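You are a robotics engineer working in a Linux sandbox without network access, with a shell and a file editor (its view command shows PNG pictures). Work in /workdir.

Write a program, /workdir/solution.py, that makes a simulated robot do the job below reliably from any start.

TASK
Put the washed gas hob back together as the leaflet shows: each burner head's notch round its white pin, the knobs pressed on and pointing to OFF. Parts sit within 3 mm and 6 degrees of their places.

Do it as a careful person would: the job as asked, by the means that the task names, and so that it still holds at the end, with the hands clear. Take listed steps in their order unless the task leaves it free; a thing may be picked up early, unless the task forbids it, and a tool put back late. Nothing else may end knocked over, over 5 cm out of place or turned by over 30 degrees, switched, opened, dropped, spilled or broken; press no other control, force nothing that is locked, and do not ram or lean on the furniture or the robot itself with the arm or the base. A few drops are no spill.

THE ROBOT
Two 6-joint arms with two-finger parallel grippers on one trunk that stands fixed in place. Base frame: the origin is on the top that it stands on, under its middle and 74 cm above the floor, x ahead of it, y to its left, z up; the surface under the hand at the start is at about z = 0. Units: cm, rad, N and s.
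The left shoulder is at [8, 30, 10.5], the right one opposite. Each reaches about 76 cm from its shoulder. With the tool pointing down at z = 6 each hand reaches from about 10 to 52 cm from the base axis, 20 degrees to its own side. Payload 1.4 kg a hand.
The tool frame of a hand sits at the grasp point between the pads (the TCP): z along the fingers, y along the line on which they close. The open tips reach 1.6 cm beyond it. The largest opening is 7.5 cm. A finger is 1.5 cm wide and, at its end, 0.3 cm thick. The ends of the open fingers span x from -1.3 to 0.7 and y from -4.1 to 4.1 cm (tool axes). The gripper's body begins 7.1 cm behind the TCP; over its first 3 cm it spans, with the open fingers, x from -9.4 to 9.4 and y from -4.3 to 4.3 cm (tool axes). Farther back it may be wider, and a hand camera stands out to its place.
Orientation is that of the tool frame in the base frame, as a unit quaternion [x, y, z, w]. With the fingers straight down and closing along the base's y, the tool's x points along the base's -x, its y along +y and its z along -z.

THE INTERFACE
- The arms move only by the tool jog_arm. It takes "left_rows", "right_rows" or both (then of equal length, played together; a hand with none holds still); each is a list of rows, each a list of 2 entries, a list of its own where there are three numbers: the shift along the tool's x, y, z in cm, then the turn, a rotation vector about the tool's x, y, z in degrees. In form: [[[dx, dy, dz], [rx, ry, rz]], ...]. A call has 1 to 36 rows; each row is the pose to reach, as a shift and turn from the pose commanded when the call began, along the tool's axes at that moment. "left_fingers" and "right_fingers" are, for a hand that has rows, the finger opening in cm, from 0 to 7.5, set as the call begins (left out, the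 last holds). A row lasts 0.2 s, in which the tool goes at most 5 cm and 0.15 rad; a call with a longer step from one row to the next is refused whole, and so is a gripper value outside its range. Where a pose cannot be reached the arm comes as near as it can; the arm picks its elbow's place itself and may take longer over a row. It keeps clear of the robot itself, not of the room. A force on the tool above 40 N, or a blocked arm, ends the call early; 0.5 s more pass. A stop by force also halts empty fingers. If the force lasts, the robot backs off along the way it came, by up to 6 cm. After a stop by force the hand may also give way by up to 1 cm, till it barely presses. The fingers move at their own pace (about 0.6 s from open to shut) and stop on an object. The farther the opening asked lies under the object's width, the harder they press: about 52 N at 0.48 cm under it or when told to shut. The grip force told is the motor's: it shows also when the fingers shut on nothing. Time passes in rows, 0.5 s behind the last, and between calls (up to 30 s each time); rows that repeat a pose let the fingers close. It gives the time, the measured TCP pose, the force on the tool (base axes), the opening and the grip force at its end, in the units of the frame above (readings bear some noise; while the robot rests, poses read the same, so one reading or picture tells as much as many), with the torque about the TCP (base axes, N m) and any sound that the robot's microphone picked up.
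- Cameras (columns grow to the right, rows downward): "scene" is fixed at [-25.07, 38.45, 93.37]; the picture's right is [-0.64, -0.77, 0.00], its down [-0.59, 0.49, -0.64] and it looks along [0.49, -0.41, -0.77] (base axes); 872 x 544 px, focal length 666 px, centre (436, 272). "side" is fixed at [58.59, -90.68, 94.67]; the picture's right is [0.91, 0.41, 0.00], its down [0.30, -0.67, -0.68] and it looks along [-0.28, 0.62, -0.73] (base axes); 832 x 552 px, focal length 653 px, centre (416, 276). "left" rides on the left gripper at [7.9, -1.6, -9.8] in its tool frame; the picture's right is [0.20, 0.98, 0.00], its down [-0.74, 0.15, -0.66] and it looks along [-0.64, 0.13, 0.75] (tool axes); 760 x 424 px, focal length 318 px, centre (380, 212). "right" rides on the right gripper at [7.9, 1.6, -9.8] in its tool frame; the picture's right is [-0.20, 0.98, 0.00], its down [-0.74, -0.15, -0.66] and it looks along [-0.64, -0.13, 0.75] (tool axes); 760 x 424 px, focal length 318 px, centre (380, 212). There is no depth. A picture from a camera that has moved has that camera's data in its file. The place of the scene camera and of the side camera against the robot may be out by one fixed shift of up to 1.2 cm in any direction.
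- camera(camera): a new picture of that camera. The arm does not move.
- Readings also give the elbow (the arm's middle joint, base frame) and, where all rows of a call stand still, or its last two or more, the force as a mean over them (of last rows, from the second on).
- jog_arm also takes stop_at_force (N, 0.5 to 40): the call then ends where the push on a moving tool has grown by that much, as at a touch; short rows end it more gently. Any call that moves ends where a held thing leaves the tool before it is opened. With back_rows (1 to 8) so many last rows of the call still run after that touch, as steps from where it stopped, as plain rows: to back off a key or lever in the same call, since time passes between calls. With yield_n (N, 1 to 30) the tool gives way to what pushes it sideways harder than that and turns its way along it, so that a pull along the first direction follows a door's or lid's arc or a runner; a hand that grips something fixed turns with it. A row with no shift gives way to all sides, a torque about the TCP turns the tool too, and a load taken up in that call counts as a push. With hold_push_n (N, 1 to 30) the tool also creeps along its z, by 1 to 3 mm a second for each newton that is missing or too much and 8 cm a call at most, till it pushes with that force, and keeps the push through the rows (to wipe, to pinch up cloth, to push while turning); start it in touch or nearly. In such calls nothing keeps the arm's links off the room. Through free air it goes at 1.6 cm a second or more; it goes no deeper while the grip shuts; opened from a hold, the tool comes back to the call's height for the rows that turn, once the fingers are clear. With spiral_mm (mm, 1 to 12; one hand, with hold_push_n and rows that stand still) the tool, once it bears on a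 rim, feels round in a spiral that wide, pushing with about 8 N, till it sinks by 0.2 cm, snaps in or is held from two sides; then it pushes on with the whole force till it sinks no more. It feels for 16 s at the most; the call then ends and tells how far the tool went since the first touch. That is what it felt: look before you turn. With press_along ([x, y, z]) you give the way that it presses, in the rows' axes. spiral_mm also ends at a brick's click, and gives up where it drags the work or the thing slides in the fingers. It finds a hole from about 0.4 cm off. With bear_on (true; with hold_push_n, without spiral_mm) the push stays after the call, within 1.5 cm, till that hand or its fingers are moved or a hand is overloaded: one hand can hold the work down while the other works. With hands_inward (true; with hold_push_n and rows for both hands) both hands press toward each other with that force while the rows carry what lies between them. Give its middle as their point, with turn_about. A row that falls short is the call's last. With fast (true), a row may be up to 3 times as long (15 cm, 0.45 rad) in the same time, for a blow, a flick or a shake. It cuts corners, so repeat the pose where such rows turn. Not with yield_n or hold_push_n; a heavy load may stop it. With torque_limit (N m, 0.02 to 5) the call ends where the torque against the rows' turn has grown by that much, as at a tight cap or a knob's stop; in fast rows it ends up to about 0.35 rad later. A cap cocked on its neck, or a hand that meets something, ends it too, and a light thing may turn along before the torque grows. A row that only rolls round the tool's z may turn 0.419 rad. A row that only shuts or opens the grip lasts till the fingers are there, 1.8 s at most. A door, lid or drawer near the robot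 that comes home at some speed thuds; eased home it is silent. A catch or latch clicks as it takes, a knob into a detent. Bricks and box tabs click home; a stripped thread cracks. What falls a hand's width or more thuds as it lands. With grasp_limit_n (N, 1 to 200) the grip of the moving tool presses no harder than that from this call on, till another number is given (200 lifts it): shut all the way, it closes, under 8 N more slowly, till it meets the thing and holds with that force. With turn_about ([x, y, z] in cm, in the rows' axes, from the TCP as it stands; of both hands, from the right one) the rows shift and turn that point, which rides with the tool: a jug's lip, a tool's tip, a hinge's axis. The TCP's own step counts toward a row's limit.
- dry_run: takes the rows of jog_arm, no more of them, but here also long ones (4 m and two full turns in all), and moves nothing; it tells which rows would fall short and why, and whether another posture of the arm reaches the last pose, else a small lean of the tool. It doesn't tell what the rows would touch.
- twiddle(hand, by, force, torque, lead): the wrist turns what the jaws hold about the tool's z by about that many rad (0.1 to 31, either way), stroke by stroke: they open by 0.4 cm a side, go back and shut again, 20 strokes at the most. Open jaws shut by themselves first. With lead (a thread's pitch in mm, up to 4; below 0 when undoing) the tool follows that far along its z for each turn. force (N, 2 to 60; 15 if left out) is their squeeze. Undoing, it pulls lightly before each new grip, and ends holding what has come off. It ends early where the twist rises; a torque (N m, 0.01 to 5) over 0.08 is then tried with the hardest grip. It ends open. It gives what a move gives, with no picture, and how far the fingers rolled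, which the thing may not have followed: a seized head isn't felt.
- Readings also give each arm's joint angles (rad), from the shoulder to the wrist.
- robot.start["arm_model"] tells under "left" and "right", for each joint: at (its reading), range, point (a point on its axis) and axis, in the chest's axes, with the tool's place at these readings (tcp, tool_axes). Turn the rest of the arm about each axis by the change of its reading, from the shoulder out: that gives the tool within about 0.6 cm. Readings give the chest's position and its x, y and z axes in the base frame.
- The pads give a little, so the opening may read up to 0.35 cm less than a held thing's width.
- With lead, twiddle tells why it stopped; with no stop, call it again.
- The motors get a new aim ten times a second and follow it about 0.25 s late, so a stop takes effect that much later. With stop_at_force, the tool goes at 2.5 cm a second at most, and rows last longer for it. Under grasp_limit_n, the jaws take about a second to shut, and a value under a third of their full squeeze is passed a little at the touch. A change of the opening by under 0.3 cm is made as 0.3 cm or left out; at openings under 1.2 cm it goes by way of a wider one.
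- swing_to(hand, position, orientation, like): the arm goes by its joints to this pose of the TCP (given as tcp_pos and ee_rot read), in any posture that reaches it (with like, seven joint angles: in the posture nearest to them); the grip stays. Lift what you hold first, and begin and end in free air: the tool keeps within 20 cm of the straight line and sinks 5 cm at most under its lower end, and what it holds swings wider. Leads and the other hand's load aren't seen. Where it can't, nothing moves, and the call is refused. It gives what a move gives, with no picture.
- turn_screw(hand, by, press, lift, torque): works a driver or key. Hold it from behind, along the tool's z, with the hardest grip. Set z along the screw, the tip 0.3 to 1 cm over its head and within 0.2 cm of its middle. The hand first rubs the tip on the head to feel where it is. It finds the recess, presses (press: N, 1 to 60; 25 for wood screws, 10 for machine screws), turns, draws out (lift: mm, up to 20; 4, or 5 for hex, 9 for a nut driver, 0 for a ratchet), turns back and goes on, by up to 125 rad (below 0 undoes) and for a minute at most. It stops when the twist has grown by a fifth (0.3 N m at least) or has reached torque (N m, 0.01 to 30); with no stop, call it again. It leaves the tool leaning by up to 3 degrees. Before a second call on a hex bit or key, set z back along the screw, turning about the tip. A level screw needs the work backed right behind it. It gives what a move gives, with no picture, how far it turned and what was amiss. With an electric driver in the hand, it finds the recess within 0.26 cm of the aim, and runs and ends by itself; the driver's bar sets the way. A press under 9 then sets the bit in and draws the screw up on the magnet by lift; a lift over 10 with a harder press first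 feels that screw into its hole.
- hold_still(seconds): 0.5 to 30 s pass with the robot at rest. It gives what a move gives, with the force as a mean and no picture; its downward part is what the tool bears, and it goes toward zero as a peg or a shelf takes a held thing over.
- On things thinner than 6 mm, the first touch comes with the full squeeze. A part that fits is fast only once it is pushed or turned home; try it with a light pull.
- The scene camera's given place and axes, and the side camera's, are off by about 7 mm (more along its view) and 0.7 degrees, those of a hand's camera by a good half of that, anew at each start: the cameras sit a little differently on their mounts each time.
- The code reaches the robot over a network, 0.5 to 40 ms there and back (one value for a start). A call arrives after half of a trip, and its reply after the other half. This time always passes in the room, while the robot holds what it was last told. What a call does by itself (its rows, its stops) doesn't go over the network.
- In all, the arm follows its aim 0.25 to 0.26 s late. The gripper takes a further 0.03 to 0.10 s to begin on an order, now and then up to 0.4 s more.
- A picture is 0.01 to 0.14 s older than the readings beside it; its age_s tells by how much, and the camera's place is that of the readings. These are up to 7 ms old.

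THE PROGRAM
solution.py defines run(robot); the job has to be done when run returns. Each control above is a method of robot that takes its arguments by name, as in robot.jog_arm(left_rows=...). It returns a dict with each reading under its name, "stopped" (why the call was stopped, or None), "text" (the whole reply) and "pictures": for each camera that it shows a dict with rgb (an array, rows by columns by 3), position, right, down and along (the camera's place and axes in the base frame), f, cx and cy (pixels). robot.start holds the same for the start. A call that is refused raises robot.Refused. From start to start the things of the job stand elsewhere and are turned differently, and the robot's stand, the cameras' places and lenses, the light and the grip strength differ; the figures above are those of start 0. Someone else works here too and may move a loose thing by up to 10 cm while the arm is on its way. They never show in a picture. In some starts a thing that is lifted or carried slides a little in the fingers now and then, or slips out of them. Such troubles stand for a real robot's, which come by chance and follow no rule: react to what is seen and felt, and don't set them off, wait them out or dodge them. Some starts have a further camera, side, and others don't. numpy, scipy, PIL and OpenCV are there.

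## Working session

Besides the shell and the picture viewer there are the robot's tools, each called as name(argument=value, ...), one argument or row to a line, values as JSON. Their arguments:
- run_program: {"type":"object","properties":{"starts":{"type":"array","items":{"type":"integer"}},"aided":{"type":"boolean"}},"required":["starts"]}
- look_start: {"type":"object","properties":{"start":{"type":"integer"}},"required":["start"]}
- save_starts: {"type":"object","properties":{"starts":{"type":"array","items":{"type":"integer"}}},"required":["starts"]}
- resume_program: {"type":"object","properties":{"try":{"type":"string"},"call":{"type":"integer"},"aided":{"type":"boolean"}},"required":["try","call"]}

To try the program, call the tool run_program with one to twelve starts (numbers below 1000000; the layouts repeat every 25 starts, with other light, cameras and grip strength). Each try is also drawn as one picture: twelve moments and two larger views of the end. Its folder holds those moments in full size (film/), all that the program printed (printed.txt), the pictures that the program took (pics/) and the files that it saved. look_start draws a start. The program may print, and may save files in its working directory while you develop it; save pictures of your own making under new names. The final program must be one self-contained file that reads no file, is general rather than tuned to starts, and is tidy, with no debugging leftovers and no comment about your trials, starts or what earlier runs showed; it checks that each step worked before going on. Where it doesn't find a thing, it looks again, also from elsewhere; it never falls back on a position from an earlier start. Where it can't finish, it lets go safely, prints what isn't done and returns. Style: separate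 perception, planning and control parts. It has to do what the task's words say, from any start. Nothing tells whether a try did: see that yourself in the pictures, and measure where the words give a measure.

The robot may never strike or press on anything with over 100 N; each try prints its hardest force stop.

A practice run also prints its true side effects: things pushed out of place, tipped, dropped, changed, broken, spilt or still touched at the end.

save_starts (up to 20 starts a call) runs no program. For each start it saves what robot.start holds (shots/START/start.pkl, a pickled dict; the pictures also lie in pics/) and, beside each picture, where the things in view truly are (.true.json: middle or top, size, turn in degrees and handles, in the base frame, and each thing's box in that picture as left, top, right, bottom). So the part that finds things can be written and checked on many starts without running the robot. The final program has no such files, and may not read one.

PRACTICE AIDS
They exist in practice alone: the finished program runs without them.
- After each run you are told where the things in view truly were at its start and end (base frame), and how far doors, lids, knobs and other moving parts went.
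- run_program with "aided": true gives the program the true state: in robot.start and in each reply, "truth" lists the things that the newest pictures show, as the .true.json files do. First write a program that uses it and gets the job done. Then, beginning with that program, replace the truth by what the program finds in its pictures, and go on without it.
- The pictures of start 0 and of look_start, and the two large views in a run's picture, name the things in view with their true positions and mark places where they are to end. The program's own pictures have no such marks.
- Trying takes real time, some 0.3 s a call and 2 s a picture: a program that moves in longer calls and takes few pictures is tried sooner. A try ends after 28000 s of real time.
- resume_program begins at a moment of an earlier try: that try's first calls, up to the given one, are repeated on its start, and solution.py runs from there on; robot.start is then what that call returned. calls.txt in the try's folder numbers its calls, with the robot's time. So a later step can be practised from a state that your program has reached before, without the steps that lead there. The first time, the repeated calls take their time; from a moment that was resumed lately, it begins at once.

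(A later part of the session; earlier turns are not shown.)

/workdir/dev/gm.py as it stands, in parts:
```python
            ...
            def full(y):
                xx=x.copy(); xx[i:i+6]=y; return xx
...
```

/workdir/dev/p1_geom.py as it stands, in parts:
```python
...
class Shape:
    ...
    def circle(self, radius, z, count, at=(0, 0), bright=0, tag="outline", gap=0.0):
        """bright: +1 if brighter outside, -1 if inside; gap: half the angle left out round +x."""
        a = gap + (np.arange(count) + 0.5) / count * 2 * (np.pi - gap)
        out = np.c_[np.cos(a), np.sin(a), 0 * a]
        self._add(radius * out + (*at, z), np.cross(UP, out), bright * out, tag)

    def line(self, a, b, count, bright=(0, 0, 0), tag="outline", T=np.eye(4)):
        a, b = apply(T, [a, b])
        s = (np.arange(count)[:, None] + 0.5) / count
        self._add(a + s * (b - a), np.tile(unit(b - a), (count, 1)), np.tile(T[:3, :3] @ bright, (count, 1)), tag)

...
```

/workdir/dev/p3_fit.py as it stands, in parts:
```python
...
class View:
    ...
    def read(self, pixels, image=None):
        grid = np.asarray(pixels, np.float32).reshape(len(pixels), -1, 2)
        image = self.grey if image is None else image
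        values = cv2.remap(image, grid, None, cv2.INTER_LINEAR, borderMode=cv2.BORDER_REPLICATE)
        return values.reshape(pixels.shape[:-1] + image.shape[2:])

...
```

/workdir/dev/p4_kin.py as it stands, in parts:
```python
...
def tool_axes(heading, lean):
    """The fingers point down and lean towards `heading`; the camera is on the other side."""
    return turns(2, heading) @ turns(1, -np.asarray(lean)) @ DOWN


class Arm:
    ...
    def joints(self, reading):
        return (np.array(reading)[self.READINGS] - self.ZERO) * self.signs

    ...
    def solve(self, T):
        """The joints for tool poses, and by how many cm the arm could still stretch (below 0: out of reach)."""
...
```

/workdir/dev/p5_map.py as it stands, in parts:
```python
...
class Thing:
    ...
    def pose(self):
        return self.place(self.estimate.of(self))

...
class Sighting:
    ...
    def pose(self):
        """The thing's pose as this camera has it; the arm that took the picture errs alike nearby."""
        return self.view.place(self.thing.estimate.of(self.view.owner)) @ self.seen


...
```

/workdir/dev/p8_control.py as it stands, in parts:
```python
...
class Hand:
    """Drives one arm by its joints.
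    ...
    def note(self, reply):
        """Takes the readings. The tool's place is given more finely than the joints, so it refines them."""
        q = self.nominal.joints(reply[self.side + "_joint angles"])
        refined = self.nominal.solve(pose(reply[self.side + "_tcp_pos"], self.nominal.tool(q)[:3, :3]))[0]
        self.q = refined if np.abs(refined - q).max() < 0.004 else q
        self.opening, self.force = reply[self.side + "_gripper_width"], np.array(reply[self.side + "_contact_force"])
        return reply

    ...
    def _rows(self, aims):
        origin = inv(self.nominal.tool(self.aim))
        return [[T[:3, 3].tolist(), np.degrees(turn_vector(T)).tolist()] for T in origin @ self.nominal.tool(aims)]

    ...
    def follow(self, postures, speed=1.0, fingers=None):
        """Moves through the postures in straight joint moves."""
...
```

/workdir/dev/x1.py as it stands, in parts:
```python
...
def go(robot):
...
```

```bash
cd /workdir/dev; cat p7_plan.py p8_control.py; cat x1.py
```

```text
# ======================================================================================
# Planning: clearances, paths, grasps and places to look from
# ======================================================================================

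LEAFLET = Shape([Block([(x, y, z) for y in (-31, 29) for x, z in ((12.5, -5), (36, -5), (36, 22), (29, 22))])])
WALL = Shape([Block.box((WALL_AT, 60), (-150, 150), (-5, 90)), Block.box((WALL_AT - 2.3, 60), (-150, 150), (9, 13))])
TALLEST = 6.3


def finger_spheres(opening):
    """Spheres (x, y, z, radius) in the tool's frame that outline both fingers."""
    levels, rows = np.array(FINGER_LEVELS[::-1]), []
    for z in (FINGER_TIP - 0.13, 0.2, -1.4, -3.3, -5.3):
        back, front, outer = (np.interp(z, levels[:, 0], levels[:, k]) for k in (1, 2, 4))
        rows += [(x, sign * (opening / 2 + outer - 0.13), z, 0.13)
                 for x in np.linspace(back + 0.13, front - 0.13, 3) for sign in (1, -1)]
    return np.array(rows)


def load_spheres(kind, held):
    """Spheres in the tool's frame that outline a held part."""
    a = np.linspace(0, 2 * np.pi, 16, endpoint=False)
    low = {"head": HEAD_BOTTOM, "cap": CAP_BOTTOM}.get(kind.family, 0)
    rings = ((kind.radius, low), (kind.radius, kind.height), (kind.radius / 2, 0))
    points = np.concatenate([np.c_[r * np.cos(a), r * np.sin(a), 0 * a + z] for r, z in rings])
    return np.c_[apply(held, points), np.zeros(len(points))]


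class Planner:
    """Plans for one arm among obstacles, each a shape with its pose."""

    PALM_SPHERES = np.array([(x, y, -9.4, 3.0) for x in (-7, -2) for y in (-3.5, 0, 3.5)]
                            + [(8.5, 1.2, -10.8, 3.1), (8.5, -1.2, -10.8, 3.1), (4, 0, -13, 2.4)])
    # The robot refuses poses in which these come too close to its own base, upper arm or mast.
    GUARDS = np.array([(0, 3.9, 0.6, 0.8), (0, -3.9, 0.6, 0.8), (-3, 4.4, -5.5, 3.9), (-3, -4.4, -5.5, 3.9),
                       (-4.4, 0, -10, 8.3), (8.5, 2, -11.8, 2.1), (8.5, -2, -11.8, 2.1)])
    MAST_GUARDS = [Rod((0, 0, 0), (0, 0, 3), 5.45), Rod((0, 0, 4), (-6.5, 0, 34), 1.2)]
    MARGIN = 2.0

    def __init__(self, arm, obstacles, opening=7.5, load=None):
        self.arm, self.obstacles = arm, obstacles
        self.spheres = np.r_[finger_spheres(opening), self.PALM_SPHERES]
        self.load = np.zeros((0, 4)) if load is None else load_spheres(*load)

    @staticmethod
    def carried(T, spheres):
        return T[..., None, :3, 3] + spheres[:, :3] @ np.swapaxes(T[..., :3, :3], -1, -2)

    def distance(self, points):
        """From each point to the nearest obstacle or the table."""
        return np.min([points[..., 2]] + [shape.distance(T, points) for shape, T in self.obstacles], axis=0)

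    def clearances(self, q):
        """How far the arm and its load stay from the obstacles, from the table and from the robot itself."""
        T, (shoulder, elbow, _, _), _ = self.arm.chain(q)
        spheres = np.r_[self.spheres, self.load]
        links = [(a + s * (b - a), radius) for a, b, radius in self.arm.links(q) for s in (0.5, 1)]
        points = np.concatenate([self.carried(T, spheres), np.stack([p for p, _ in links], -2)], -2)
        radii = np.r_[spheres[:, 3], [radius for _, radius in links]]
        guards = np.r_[self.GUARDS, self.load - (0, 0, 0, 1.0)]
        near, upper = self.carried(T, guards), (elbow - shoulder)[..., None, :]
        along = np.clip(((near - shoulder[..., None, :]) * upper).sum(-1) / self.arm.UPPER[2] ** 2, 0, 1)
        own = [norm(near - shoulder[..., None, :] - along[..., None] * upper) - 3.9]
        own += [rod.distance(near) for rod in [Rod(self.arm.base, self.arm.base + 8 * UP, 6.1)] + self.MAST_GUARDS]
        return ((self.distance(points) - radii).min(-1), (points[..., 2] - radii).min(-1),
                (np.min(own, axis=0) - guards[:, 3]).min(-1))

    def rate(self, T, least=0.12):
        """What it costs to hold the tool at these poses: more the tighter it gets, and inf if it can't be done."""
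        q, stretch = self.arm.solve(T)
        room = self.arm.room(q)
        able = (stretch > 0.7) & (room > 0.06)
        cost = np.full(able.shape, np.inf)
        if able.any():
            clear, height, own = self.clearances(q[able])
            clear = np.where(clear < height - 1e-6, clear, np.maximum(clear, 3))
            soft = 2 * np.exp(-clear / 0.6) + 2 * np.exp(-own / 1.0) + 2 * np.exp(-room[able] / 0.1)
            soft += 3 * np.exp(-stretch[able] / 2.5) + 0.05 * np.square(q[able][:, 4:]).sum(1)
            cost[able] = np.where((clear > least) & (height > 0.05) & (own > -1.2), soft, np.inf)
        return cost

    def _vias(self, start, goal):
        """Raised postures at the start's azimuth, at the goal's and halfway, each with what it costs."""
        groups = []
        for like in (start, goal, (start + goal) / 2):
            group = []
            for out, up in itertools.product((12, 18, 24, 30, 36), (21, 25, 29, 33, 38)):
                shoulder, elbow, stretch = self.arm.bend(out, up)
                pitch = like[1:4].sum() - shoulder - elbow
                q = np.r_[like[0], shoulder, elbow, min(pitch, self.arm.high[3] - 0.1), like[4:]]
                if stretch > 2 and self.arm.room(q) > 0.05:
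                    group.append((q, 0.02 * up + 2 * (pitch - q[3])))
            groups.append(group)
        return groups

    def path(self, start, goal):
        """Postures to pass through in straight joint moves, or None. It keeps low, yet above whatever may lie about."""
        ends = np.array([start, goal])
        tips, (clear, height, own) = self.arm.tool(ends)[:, :3, 3], self.clearances(ends)
        checked = {}

        def free(a, b):
            key = (a.tobytes(), b.tobytes())
            if key not in checked:
                q = np.linspace(a, b, int(np.abs(b - a).max() / 0.035) + 2)
                offsets = self.arm.tool(q)[:, None, :3, 3] - tips
                away, aside = norm(offsets), np.maximum(norm(offsets[..., :2]) - 3, 0)
                needs = (np.minimum(self.MARGIN, (clear - 0.2 + 0.15 * away).min(1)),
                         np.minimum(TALLEST + 1, (height - 0.5 + 0.35 * aside).min(1)),
                         np.minimum(1.2, (own - 0.3 + 0.1 * away).min(1)))
                checked[key] = all(np.all(have >= need) for have, need in zip(self.clearances(q), needs))
            return checked[key]

        near, far, middle = self._vias(start, goal)
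        routes = [[]] + [[via] for via in near + far + middle] + [[a, b] for a in near for b in far]

        def cost(route):
            steps = np.diff([start] + [q for q, _ in route] + [goal], axis=0)
            return norm(steps * (1, 1, 1, 0.4, 0.3, 0.2)).sum() + sum(extra for _, extra in route)

        for route in sorted(routes, key=cost):
            postures = [start] + [q for q, _ in route] + [goal]
            legs = list(zip(postures, postures[1:]))
            if all(free(*leg) for leg in [legs[0], legs[-1]] + legs):
                return postures[1:]
        return None

    def lookouts(self):
        """Postures from which the hand's camera overlooks the table."""
        grid = itertools.product(range(-135, 136, 15), (17, 23, 30, 37, 45), (12, 17, 24), (-15, 0, 15, 30), range(-90, 91, 45))
        azimuth, out, z, lean, aside = np.array(list(grid), float).T
        at = self.arm.base + np.c_[out * np.cos(rad(azimuth)), out * np.sin(rad(azimuth)), z]
        q, stretch = self.arm.solve(poses(at, tool_axes(rad(azimuth + aside), rad(lean))))
        q = q[(stretch > 3) & (self.arm.room(q) > 0.12)]
        clear, height, own = self.clearances(q)
        return q[(clear > 3.5) & (height > TALLEST + 3) & (own > 2)]


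def prospect(cameras, points):
    """How well each of these hand camera poses shows each point, from 0 to 1, fingers allowed for."""
    sight = points - cameras[:, None, :3, 3]
    right, down, along = np.moveaxis(sight @ cameras[:, :3, :3], -1, 0)
    framed = (np.abs(right) < along) & (down > -0.58 * along) & (down < 0.55 * along)
    framed &= (down < 0.03 * along) | (np.abs(right) > 0.6 * along)
    return framed * np.clip((-sight[..., 2] / norm(sight) - 0.35) / 0.3, 0, 1) * np.minimum(1, 30 / norm(sight))


class Hold:
    """A way to hold a part: the tool's pose in the part's frame, and what speaks against it.

    The fingers shut across `heading` on the upright line through `at`, and reach down to the height `tip`.
    """

    def __init__(self, at, heading, lean, tip, width, opening, cost):
        axes = tool_axes(heading, rad(lean))
        corners = np.array([(x, 0, FINGER_TIP) for x in FINGER_LEVELS[0][1:3]]) @ axes.T
        contact = axes @ (0.07 + 0.35 * np.clip(lean / 20, -1, 1), 0, FINGER_TIP)
        self.tool = pose((at[0] - contact[0], at[1] - contact[1], tip - corners[:, 2].min()), axes)
        self.width, self.opening, self.cost = width, opening, cost + ((lean - 5) / 28) ** 2


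def holds(kind):
    """All ways to hold a kind of part. The dearer ones open less, or take it higher, for where there is little room."""
    leans, family, R = range(-30, 41, 5), kind.family, kind.radius
    if family == "ring":
        return [Hold((0, side * (R - 0.12)), 0, lean, 0.55, 0.24, 2.2, 0) for side in (1, -1) for lean in leans]
    if family == "cap":
        return [Hold((0, 0), 0, lean, 0.55, 2 * R, min(7.5, 2 * R + gap), cost)
                for gap, cost in ((2, 0), (0.9, 1.5)) for lean in leans]
    if family == "head":
        return [Hold((0, 0), rad(180 + aside + back), lean, tip, 2 * R, min(7.5, 2 * R + gap),
                     cost + (aside / 70) ** 2 + back / 180)
                for gap, tip, cost in ((2, 1.35, 0), (0.9, 1.75, 2)) for aside in range(-56, 57, 8) for back in (0, 180)
                for lean in leans]
    if family == "knob":
        ways = ((0, 1.55, 3.0, 0), (0, 1.95, 1.9, 1.5), (0.7, 1.95, 1.9, 3), (-0.7, 1.95, 1.9, 3))
        return ([Hold((along, 0), heading, lean, tip, 0.92, opening, cost)
                 for along, tip, opening, cost in ways for heading in (0, np.pi) for lean in leans]
                + [Hold((0, 0), rad(heading), lean, 0.4, 3.45, 5.2, 3) for heading in range(0, 360, 15) for lean in leans])
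    return [Hold((out, 0), rad(back + askew), lean, 4.85, 0.73, 2.8, (out - 3.2) / 2 + abs(askew) / 4 + (back == 0) / 4)
            for out in (3.2, 5.2) for back in (0, 180) for askew in (0, -12, 12, -24, 24) for lean in range(-25, 61, 5)]


def symmetries(kind):
    """The turns about its axis that leave a part as it is."""
    return poses(np.zeros(3), turns(2, np.arange(0, 2 * np.pi - 1e-6, kind.period or rad(10))))


HOLDS = {kind: holds(kind) for kind in KINDS}


def rate_holds(arm, obstacles, kind, T, rise, chosen=None):
    """For each hold of a part at T: the least cost of it there and `rise` above, and the part's pose that gives it."""
    options, frames = HOLDS[kind], T @ symmetries(kind)
    chosen = np.ones(len(options), bool) if chosen is None else chosen
    costs = np.full((len(options), len(frames)), np.inf)
    for opening in {hold.opening for hold in options}:
        rows = np.flatnonzero(chosen & [hold.opening == opening for hold in options])
        if len(rows):
            planner = Planner(arm, obstacles, opening)
            tools = frames @ np.array([options[i].tool for i in rows])[:, None]
            raised = poses(tools[..., :3, 3] + rise * UP, tools[..., :3, :3])
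            costs[rows] = planner.rate(tools) + planner.rate(raised)
    return costs.min(1), frames[costs.argmin(1)]


# ======================================================================================
# Control: one arm with soft joints
# ======================================================================================


class Mishap(Exception):
    """Something went otherwise than planned; the step can be tried again."""


class Hand:
    """Drives one arm by its joints.

    Friction makes each joint stop short of its command by its PLAY, so commands lead the joints by that much.
    What they miss by besides is learned after each move as their bias.
    """

    PLAY = np.array([6.5, 15, 12, 8.5, 6, 9]) / 1000
    FINEST = np.array([0.6, 0.6, 0.7, 1.2, 1.5, 3]) / 1000
    STEP, TURN = 4.0, 0.14

    def __init__(self, robot, side):
        self.robot, self.side, self.nominal = robot, side, Arm(robot.start, side)
        self.note(robot.start)
        self.mount = inv(self.nominal.tool(self.q)) @ View(robot.start["pictures"][side]).told
        self.aim, self.bias = None, np.zeros(6)
        self.load, self.held = None, None

    def note(self, reply):
        """Takes the readings. The tool's place is given more finely than the joints, so it refines them."""
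        q = self.nominal.joints(reply[self.side + "_joint angles"])
        refined = self.nominal.solve(pose(reply[self.side + "_tcp_pos"], self.nominal.tool(q)[:3, :3]))[0]
        self.q = refined if np.abs(refined - q).max() < 0.004 else q
        self.opening, self.force = reply[self.side + "_gripper_width"], np.array(reply[self.side + "_contact_force"])
        return reply

    def sync(self):
        """Commands the pose that the arm has, so that it is known again from where rows count."""
        self.aim = self.q + self.bias
        T = self.nominal.tool(self.aim)
        try:
            self.note(self.robot.swing_to(hand=self.side, position=T[:3, 3].tolist(), like=self.nominal.reading(self.aim).tolist(),
                                          orientation=Rotation.from_matrix(T[:3, :3]).as_quat().tolist()))
        except self.robot.Refused:
            pass

    def _rows(self, aims):
        origin = inv(self.nominal.tool(self.aim))
        return [[T[:3, 3].tolist(), np.degrees(turn_vector(T)).tolist()] for T in origin @ self.nominal.tool(aims)]

    def _play(self, aims, fingers=None, **options):
        """One call of rows. A call that is stopped leaves the command unknown."""
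        options[self.side + "_rows"] = self._rows(aims)
        if fingers is not None:
            options[self.side + "_fingers"] = float(fingers)
        reply = self.note(self.robot.jog_arm(**options))
        self.aim = aims[-1]
        if reply["stopped"]:
            self.sync()
            raise Mishap(f"the {self.side} arm was stopped: {reply['stopped']}")

    def _spaced(self, aims, speed):
        """Rows along straight joint moves through the aims, easing in and out."""
        fine = np.concatenate([np.linspace(a, b, int(np.abs(b - a).max() / 0.02) + 2) for a, b in zip(aims, aims[1:])])
        T = self.nominal.tool(fine)
        turned = Rotation.from_matrix(np.swapaxes(T[:-1, :3, :3], 1, 2) @ T[1:, :3, :3]).magnitude()
        way = np.r_[0, np.cumsum(np.maximum(norm(np.diff(T[:, :3, 3], axis=0)) / self.STEP, turned / self.TURN) / speed + 1e-9)]
        count = int(np.ceil(way[-1])) + (2 if way[-1] > 0.7 else 0)
        steps = np.minimum(1, np.minimum(np.arange(count) + 1, count - np.arange(count)) / 3 + 0.17)
        marks = np.cumsum(steps) / steps.sum() * way[-1]
        return np.stack([np.interp(marks, way, column) for column in fine.T], 1)

    def follow(self, postures, speed=1.0, fingers=None):
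        """Moves through the postures in straight joint moves."""
        if self.aim is None:
            self.sync()
        aims, at, turned_at, lead = [self.aim], self.q, self.q, self.aim - self.q
        sense = np.zeros(6)
        for goal in postures:
            moving = np.abs(goal - at) > self.FINEST
            turned_at = np.where(moving & (np.sign(goal - at) != sense), at, turned_at)
            sense = np.where(moving, np.sign(goal - at), sense)
            lead = np.where(moving, self.bias + sense * self.PLAY, lead)
            aims.append(at + lead)
            at = np.where(moving, goal, at)
            aims.append(at + lead)
        rows = self._spaced(np.clip(aims, self.nominal.low + 0.004, self.nominal.high - 0.004), speed)
        for chunk in np.array_split(rows, -(-len(rows) // 20)):
            self._play(chunk, fingers)
            fingers = None
        lag = self.aim - self.q
        slid = sense * (self.q - turned_at) > self.FINEST
        self.bias = np.where(slid, lag - sense * self.PLAY, np.clip(self.bias, lag - self.PLAY, lag + self.PLAY))

    def can_follow(self, postures):
        """Asks the robot whether it would let the arm pass through the postures."""
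        if self.aim is None:
            self.sync()
        way = np.concatenate([np.linspace(a, b, 5)[1:] for a, b in zip([self.q, *postures], postures)])
        try:
            return "fall short" not in self.robot.dry_run(**{self.side + "_rows": self._rows(way)})["text"]
        except self.robot.Refused:
            return True

    def miss(self, arm, goal, point):
        """By how much a point that rides with the tool is off its place at the goal, and the tool's turn."""
        T = arm.tool(self.q)
        return apply(T, point) - apply(goal, point), norm(turn_vector(inv(goal) @ T))

    def settle(self, arm, goal, point=(0, 0, 0), across=0.06, height=0.12, tries=5):
        """Corrects till the tool is at the goal. Returns whether it got there."""
        for attempt in range(tries + 1):
            off, turned = self.miss(arm, goal, point)
            if norm(off[:2]) < across and abs(off[2]) < height and turned < rad(0.8):
                return True
            if attempt < tries:
                self.follow([arm.solve(goal)[0]], speed=0.4)
        return False

    def glide(self, arm, goal, speed=0.4):
        """Moves the tool to the goal in a straight line."""
        T = arm.tool(self.q)
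        step = twist(inv(T) @ goal)
        count = int(norm(step[:3]) / 1.5) + 1
        self.follow([arm.solve(T @ from_twist(step * (k + 1) / count))[0] for k in range(count)], speed)

    def grip(self, opening):
        if self.aim is None:
            self.sync()
        self._play(np.array([self.aim] * 2), opening)


import pickle,time
np.set_printoptions(suppress=True,linewidth=200,precision=2)
class Rec:
    def __init__(s,robot): s.r=robot; s.start=robot.start; s.Refused=robot.Refused; s.log=[]
    def __getattr__(s,n):
        f=getattr(s.r,n)
        def g(**k):
            r=f(**k); s.log.append((n,k,r)); return r
        return g
def run(robot):
    robot=Rec(robot)
    try: go(robot)
    finally: pickle.dump(robot.log,open('log.pkl','wb'))
def go(robot):
    sc=Scene(); hands={s:Hand(robot,s) for s in('left','right')}
    for h in hands.values(): sc.add_hand(h)
    M={s:h.mount for s,h in hands.items()}
    def look(name):
        r=robot.camera(camera=name)
        if name in hands: print('  creep',twist(inv(hands[name].nominal.tool(hands[name].q)@M[name])@View(r['pictures'][name]).told)*[10,10,10,1000,1000,1000],list(r)[:9])
        return sc.view(name,r['pictures'][name])
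    for h in hands.values():
        g=np.array([h.q[0],-0.7,0.62,1.35,0,0]); h.follow([g]); print('park',(h.q-g)*1000,h.bias*1000)
        vs=[look(h.side)]; h.grip(3.0); vs.append(look(h.side)); h.grip(7.5)
        m=fit_mount(vs); print(h.side,twist(inv(h.mount)@m)); h.mount=m
    v=look('scene'); sc.find_hob(v); print(twist(sc.hob.pose))
    h=hands['right']; P=sc.hob.pose
    def travel(T):
        arm=sc.arm(h); pl=Planner(arm,sc.things()+[(LEAFLET,P),(WALL,P),(MAST,np.eye(4))])
        h.follow(pl.path(h.q,arm.solve(T)[0]))
    for at,hd,ln in (((-10,0,13),0,15),((-6,3,10),60,5),((-6,-3,10),-55,5)):
        travel(P@pose(at,tool_axes(rad(hd),rad(ln)))); t=time.time()
        s=sc.sight_hob(look('right')); print(s and (round(s.score,2),round(s.surprise,1)),np.degrees(sc.estimate.of('right')[:6]),sc.estimate.of('right')[6:],round(time.time()-t,1))
    P=sc.hob.pose; rng=np.random.default_rng(0)
    for at,hd,ln in (((3.8,9.5,8),10,10),((3.8,-9.5,8),-30,10),((-8.5,6,7),0,0)):
        G=P@pose(at,tool_axes(rad(hd),rad(ln))); travel(G); arm=sc.arm(h)
        print('arrive',h.miss(arm,G,(0,0,0))[0])
        for k in range(4):
            G=shifted(G,rng.normal(size=3)*[.2,.2,0]-[0,0,0.6]); o=[]
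            for i in range(4):
                h.follow([arm.solve(G)[0]],0.4); off=h.miss(arm,G,(0,0,0))[0]; o.append('%.2f/%.2f'%(norm(off[:2]),off[2]))
            print('  ',' '.join(o))
    # touch the hob's top with nearly shut fingers
    h.grip(1.5); G=P@pose((-3,0,2.3),tool_axes(0,0)); travel(shifted(G,3*UP)); arm=sc.arm(h); h.glide(arm,G); h.settle(arm,G)
    for k in range(8):
        G=shifted(G,-0.2*UP); h.follow([arm.solve(G)[0]],0.3); print('touch %.2f'%(G[2,3]-5),h.miss(arm,G,(0,0,0))[0],h.force)
        if h.miss(arm,G,(0,0,0))[0][2]>0.25: break
    v=look('right'); s=sc.sight_hob(v); print('tcp over hob',(inv(s.seen)@inv(v.mount))[:3,3],s.score)
    h.glide(arm,shifted(G,5*UP))
```

```bash
cd /workdir/dev; cat build.py; cat > x2.py <<'EOF'
import pickle,time
np.set_printoptions(suppress=True,linewidth=200,precision=2)
def run(robot):
    log=[]
    h=Hand(robot,'right'); A=h.nominal
    def play(tag,aims):
        aims=np.array(aims)
        r=robot.jog_arm(right_rows=h._rows(aims)); h.note(r); h.aim=aims[-1]
        log.append((tag,aims,A.joints(r['right_joint angles']),np.array(r['right_tcp_pos']),np.array(r['right_ee_rot']),r['t'],np.array(r['right_contact_force'])))
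    def still(tag,s):
        r=robot.hold_still(seconds=s); h.note(r)
        log.append((tag,np.array([h.aim]),A.joints(r['right_joint angles']),np.array(r['right_tcp_pos']),np.array(r['right_ee_rot']),r['t'],np.array(r['right_contact_force'])))
    q0=A.solve(pose((40,-20,15),tool_axes(0.3,0.15)))[0]
    h.follow([q0]); base=h.aim.copy()
    still('rest',0.5); still('rest',1); still('rest',3); still('rest',10)
    tri=np.r_[np.arange(0,40,2),np.arange(40,-40,-2),np.arange(-40,1,2)]/1000
    for v in tri: play('all',[base+v])
    for j in range(3):
        for v in tri: play('j%d'%j,[base+v*np.eye(6)[j]+v*np.eye(6)[j+3]])
    rng=np.random.default_rng(0)
    for name,n,amp,hold in (('d12',12,1.5,1),('d24',24,1.5,1),('d12b',12,2.2,1),('d8h',8,1.5,2),('d16h',16,1.5,2)):
        for k in range(10):
            g=base+rng.normal(size=6)*0.006
            seq=[g+(-1)**i*amp*(1-i/n)*h.PLAY for i in range(n) for _ in range(hold)]+[g]
            play(name,seq)
    pickle.dump(log,open('log.pkl','wb'))
EOF
python3 build.py x2.py
```

```text
import glob,sys
src=''.join(open(f).read().rstrip('\n')+'\n\n\n' for f in sorted(glob.glob('/workdir/dev/p[0-9]*_*.py')))
src=src.rstrip('\n')+'\n'
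for extra in sys.argv[1:]: src+='\n\n'+open('/workdir/dev/'+extra).read()
open('/workdir/solution.py','w').write(src); compile(src,'solution.py','exec'); print(len(src.splitlines()),'lines')
1515 lines
```

run_program(
  starts=[0],
  aided=true,
)

```text
start 0: the program crashed; ended at 348 s after 351 calls; force stops 0; side effects: none; picture: runs/008_start0/film.png
truly, at the start (base frame, cm): spill ring middle [34.0, 8.6, 0.9], turned -135.0 degrees; large burner head middle [21.4, -14.4, 1.3], turned 97.0 degrees; large burner cap middle [20.4, -22.9, 0.8], turned 177.0 degrees; pan support middle [56.7, 24.8, 3.1], turned 157.0 degrees; spill ring middle [37.2, -48.7, 0.9], turned -81.0 degrees; small burner head middle [18.8, -31.1, 1.3], turned -55.0 degrees; small burner cap middle [19.1, 19.8, 0.8], turned -8.0 degrees; pan support middle [15.1, -63.2, 3.1], turned 94.0 degrees; hob knob middle [48.7, 4.4, 1.5], turned 179.0 degrees; hob knob middle [14.9, -38.9, 1.5], turned 134.0 degrees; new spray plate middle [39.5, 50.5, 0.8], turned -90.0 degrees; hob leaflet middle [63.8, -23.9, 13.3], turned -92.0 degrees; limescaled spray plate middle [28.5, 50.5, 0.8], turned -90.0 degrees; clamping knob middle [18.5, 51.5, 0.9], turned -90.0 degrees; spray head leaflet middle [56.4, 65.5, 13.3], turned -90.0 degrees
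truly, at the end (base frame, cm): spill ring middle [34.0, 8.6, 0.9], turned -135.0 degrees; large burner head middle [21.4, -14.4, 1.3], turned 97.0 degrees; large burner cap middle [20.4, -22.9, 0.8], turned 177.0 degrees; pan support middle [56.7, 24.8, 3.1], turned 157.0 degrees; spill ring middle [37.2, -48.7, 0.9], turned -81.0 degrees; small burner head middle [18.8, -31.1, 1.3], turned -55.0 degrees; small burner cap middle [19.1, 19.8, 0.8], turned -8.0 degrees; pan support middle [15.1, -63.2, 3.1], turned 94.0 degrees; hob knob middle [48.7, 4.4, 1.5], turned 179.0 degrees; hob knob middle [14.9, -38.9, 1.5], turned 134.0 degrees; new spray plate middle [39.5, 50.5, 0.8], turned -90.0 degrees; hob leaflet middle [63.8, -23.9, 13.3], turned -92.0 degrees; limescaled spray plate middle [28.5, 50.5, 0.8], turned -90.0 degrees; clamping knob middle [18.5, 51.5, 0.9], turned -90.0 degrees; spray head leaflet middle [56.4, 65.5, 13.3], turned -90.0 degrees
Traceback (most recent call last):
  File "solution.py", line 1514, in run
    play(name,seq)
    ~~~~^^^^^^^^^^
  File "solution.py", line 1497, in play
    r=robot.jog_arm(right_rows=h._rows(aims)); h.note(r); h.aim=aims[-1]
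Refused: row 2 steps farther than a row can; nothing moved
```

```bash
cd /workdir/dev; python3 - <<'EOF'
s=open('x2.py').read()
s=s.replace("def run(robot):\n    log=[]\n","def run(robot):\n    log=[]\n    try: go(robot,log)\n    finally: pickle.dump(log,open('log.pkl','wb'))\ndef go(robot,log):\n")
s=s.replace("('d12b',12,2.2,1),","('d12b',12,1.1,1),").replace("    pickle.dump(log,open('log.pkl','wb'))\n","") if False else s.replace("('d12b',12,2.2,1),","('d12b',12,1.1,1),")
open('x2.py','w').write(s)
EOF
python3 build.py x2.py
```

```text
1518 lines
```

run_program(
  starts=[0],
  aided=true,
)

```text
start 0: the program ran to its end; ended at 490 s after 380 calls; force stops 0; side effects: none; picture: runs/009_start0/film.png
truly, at the start (base frame, cm): spill ring middle [34.0, 8.6, 0.9], turned -135.0 degrees; large burner head middle [21.4, -14.4, 1.3], turned 97.0 degrees; large burner cap middle [20.4, -22.9, 0.8], turned 177.0 degrees; pan support middle [56.7, 24.8, 3.1], turned 157.0 degrees; spill ring middle [37.2, -48.7, 0.9], turned -81.0 degrees; small burner head middle [18.8, -31.1, 1.3], turned -55.0 degrees; small burner cap middle [19.1, 19.8, 0.8], turned -8.0 degrees; pan support middle [15.1, -63.2, 3.1], turned 94.0 degrees; hob knob middle [48.7, 4.4, 1.5], turned 179.0 degrees; hob knob middle [14.9, -38.9, 1.5], turned 134.0 degrees; new spray plate middle [39.5, 50.5, 0.8], turned -90.0 degrees; hob leaflet middle [63.8, -23.9, 13.3], turned -92.0 degrees; limescaled spray plate middle [28.5, 50.5, 0.8], turned -90.0 degrees; clamping knob middle [18.5, 51.5, 0.9], turned -90.0 degrees; spray head leaflet middle [56.4, 65.5, 13.3], turned -90.0 degrees
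truly, at the end (base frame, cm): spill ring middle [34.0, 8.6, 0.9], turned -135.0 degrees; large burner head middle [21.4, -14.4, 1.3], turned 97.0 degrees; large burner cap middle [20.4, -22.9, 0.8], turned 177.0 degrees; pan support middle [56.7, 24.8, 3.1], turned 157.0 degrees; spill ring middle [37.2, -48.7, 0.9], turned -81.0 degrees; small burner head middle [18.8, -31.1, 1.3], turned -55.0 degrees; small burner cap middle [19.1, 19.8, 0.8], turned -8.0 degrees; pan support middle [15.1, -63.2, 3.1], turned 94.0 degrees; hob knob middle [48.7, 4.4, 1.5], turned 179.0 degrees; hob knob middle [14.9, -38.9, 1.5], turned 134.0 degrees; new spray plate middle [39.5, 50.5, 0.8], turned -90.0 degrees; hob leaflet middle [63.8, -23.9, 13.3], turned -92.0 degrees; limescaled spray plate middle [28.5, 50.5, 0.8], turned -90.0 degrees; clamping knob middle [18.5, 51.5, 0.9], turned -90.0 degrees; spray head leaflet middle [56.4, 65.5, 13.3], turned -90.0 degrees
```

```bash
cd /workdir/dev; python3 -c "import matplotlib; print(matplotlib.__version__)"; cat > an2.py <<'EOF'
import pickle,numpy as np,cv2
np.set_printoptions(suppress=True,linewidth=200,precision=1)
L=pickle.load(open('/workdir/runs/009_start0/log.pkl','rb'))
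for l in L[:4]: print(l[0],(l[1][-1]-l[2])*1000,l[3],l[5])
base=L[0][1][-1]
img=np.full((2*300,6*300,3),255,np.uint8)
for row,tags in enumerate((['all'],['j0','j1','j2'])):
  for j in range(6):
    S=[l for l in L if l[0]==(tags[0] if row==0 else 'j%d'%(j%3))]
    a=np.array([l[1][-1][j]-base[j] for l in S])*1000; q=np.array([l[2][j]-base[j] for l in S])*1000
    P=np.c_[150+3.4*a+300*j,150-3.4*q+300*row].astype(int)
    cv2.line(img,(300*j+14,300*row+286),(300*j+286,300*row+14),(200,200,200))
    for g in range(-40,41,10):
        cv2.line(img,(int(300*j+150+3.4*g),300*row+14),(int(300*j+150+3.4*g),300*row+286),(230,230,230)); cv2.line(img,(300*j+14,int(300*row+150+3.4*g)),(300*j+286,int(300*row+150+3.4*g)),(230,230,230))
    cv2.polylines(img,[P],False,(200,0,0))
    for p in P: cv2.circle(img,tuple(map(int,p)),2,(0,0,200),-1)
cv2.imwrite('/tmp/a.png',img)
for name in ('d12','d24','d12b','d8h','d16h'):
    E=np.array([(l[1][-1]-l[2])*1000 for l in L if l[0]==name]); print(name,'mean',E.mean(0),'sd',E.std(0))
EOF
python3 an2.py
```

```text
rest [  7.2 -11.7 -10.5  -3.7  -7.8  -1.1] [ 39.7 -20.1  14.6] 3.5
rest [  5.2 -11.7 -10.5  -3.7  -7.8  -1.1] [ 39.7 -20.1  14.6] 5.0
rest [  5.2 -11.7  -8.5  -3.7  -7.8  -1.1] [ 39.7 -20.1  14.6] 8.5
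rest [ 5.2 -9.7 -8.5 -3.7 -7.8 -1.1] [ 39.7 -20.   14.7] 19.1
d12 mean [-0.6 -2.9  0.4 -0.1  0.8 -1.7] sd [1.8 2.4 2.6 1.3 1.2 1.6]
d24 mean [-0.7 -2.7  0.8 -0.8  0.2 -1. ] sd [0.9 2.1 1.6 1.6 0.8 2.1]
d12b mean [-1.3 -2.6  0.  -0.5  0.2 -1.5] sd [1.1 2.5 2.6 1.6 1.  1.7]
d8h mean [-0.5 -2.9 -0.1  0.9  0.4  0.6] sd [1.6 2.3 4.5 2.7 1.3 1.9]
d16h mean [-0.7 -2.8  0.1  0.2  0.2 -0.4] sd [1.4 1.6 2.7 2.4 1.3 2.1]Traceback (most recent call last):
  File "<string>", line 1, in <module>
    import matplotlib; print(matplotlib.__version__)
    ^^^^^^^^^^^^^^^^^
ModuleNotFoundError: No module named 'matplotlib'
```

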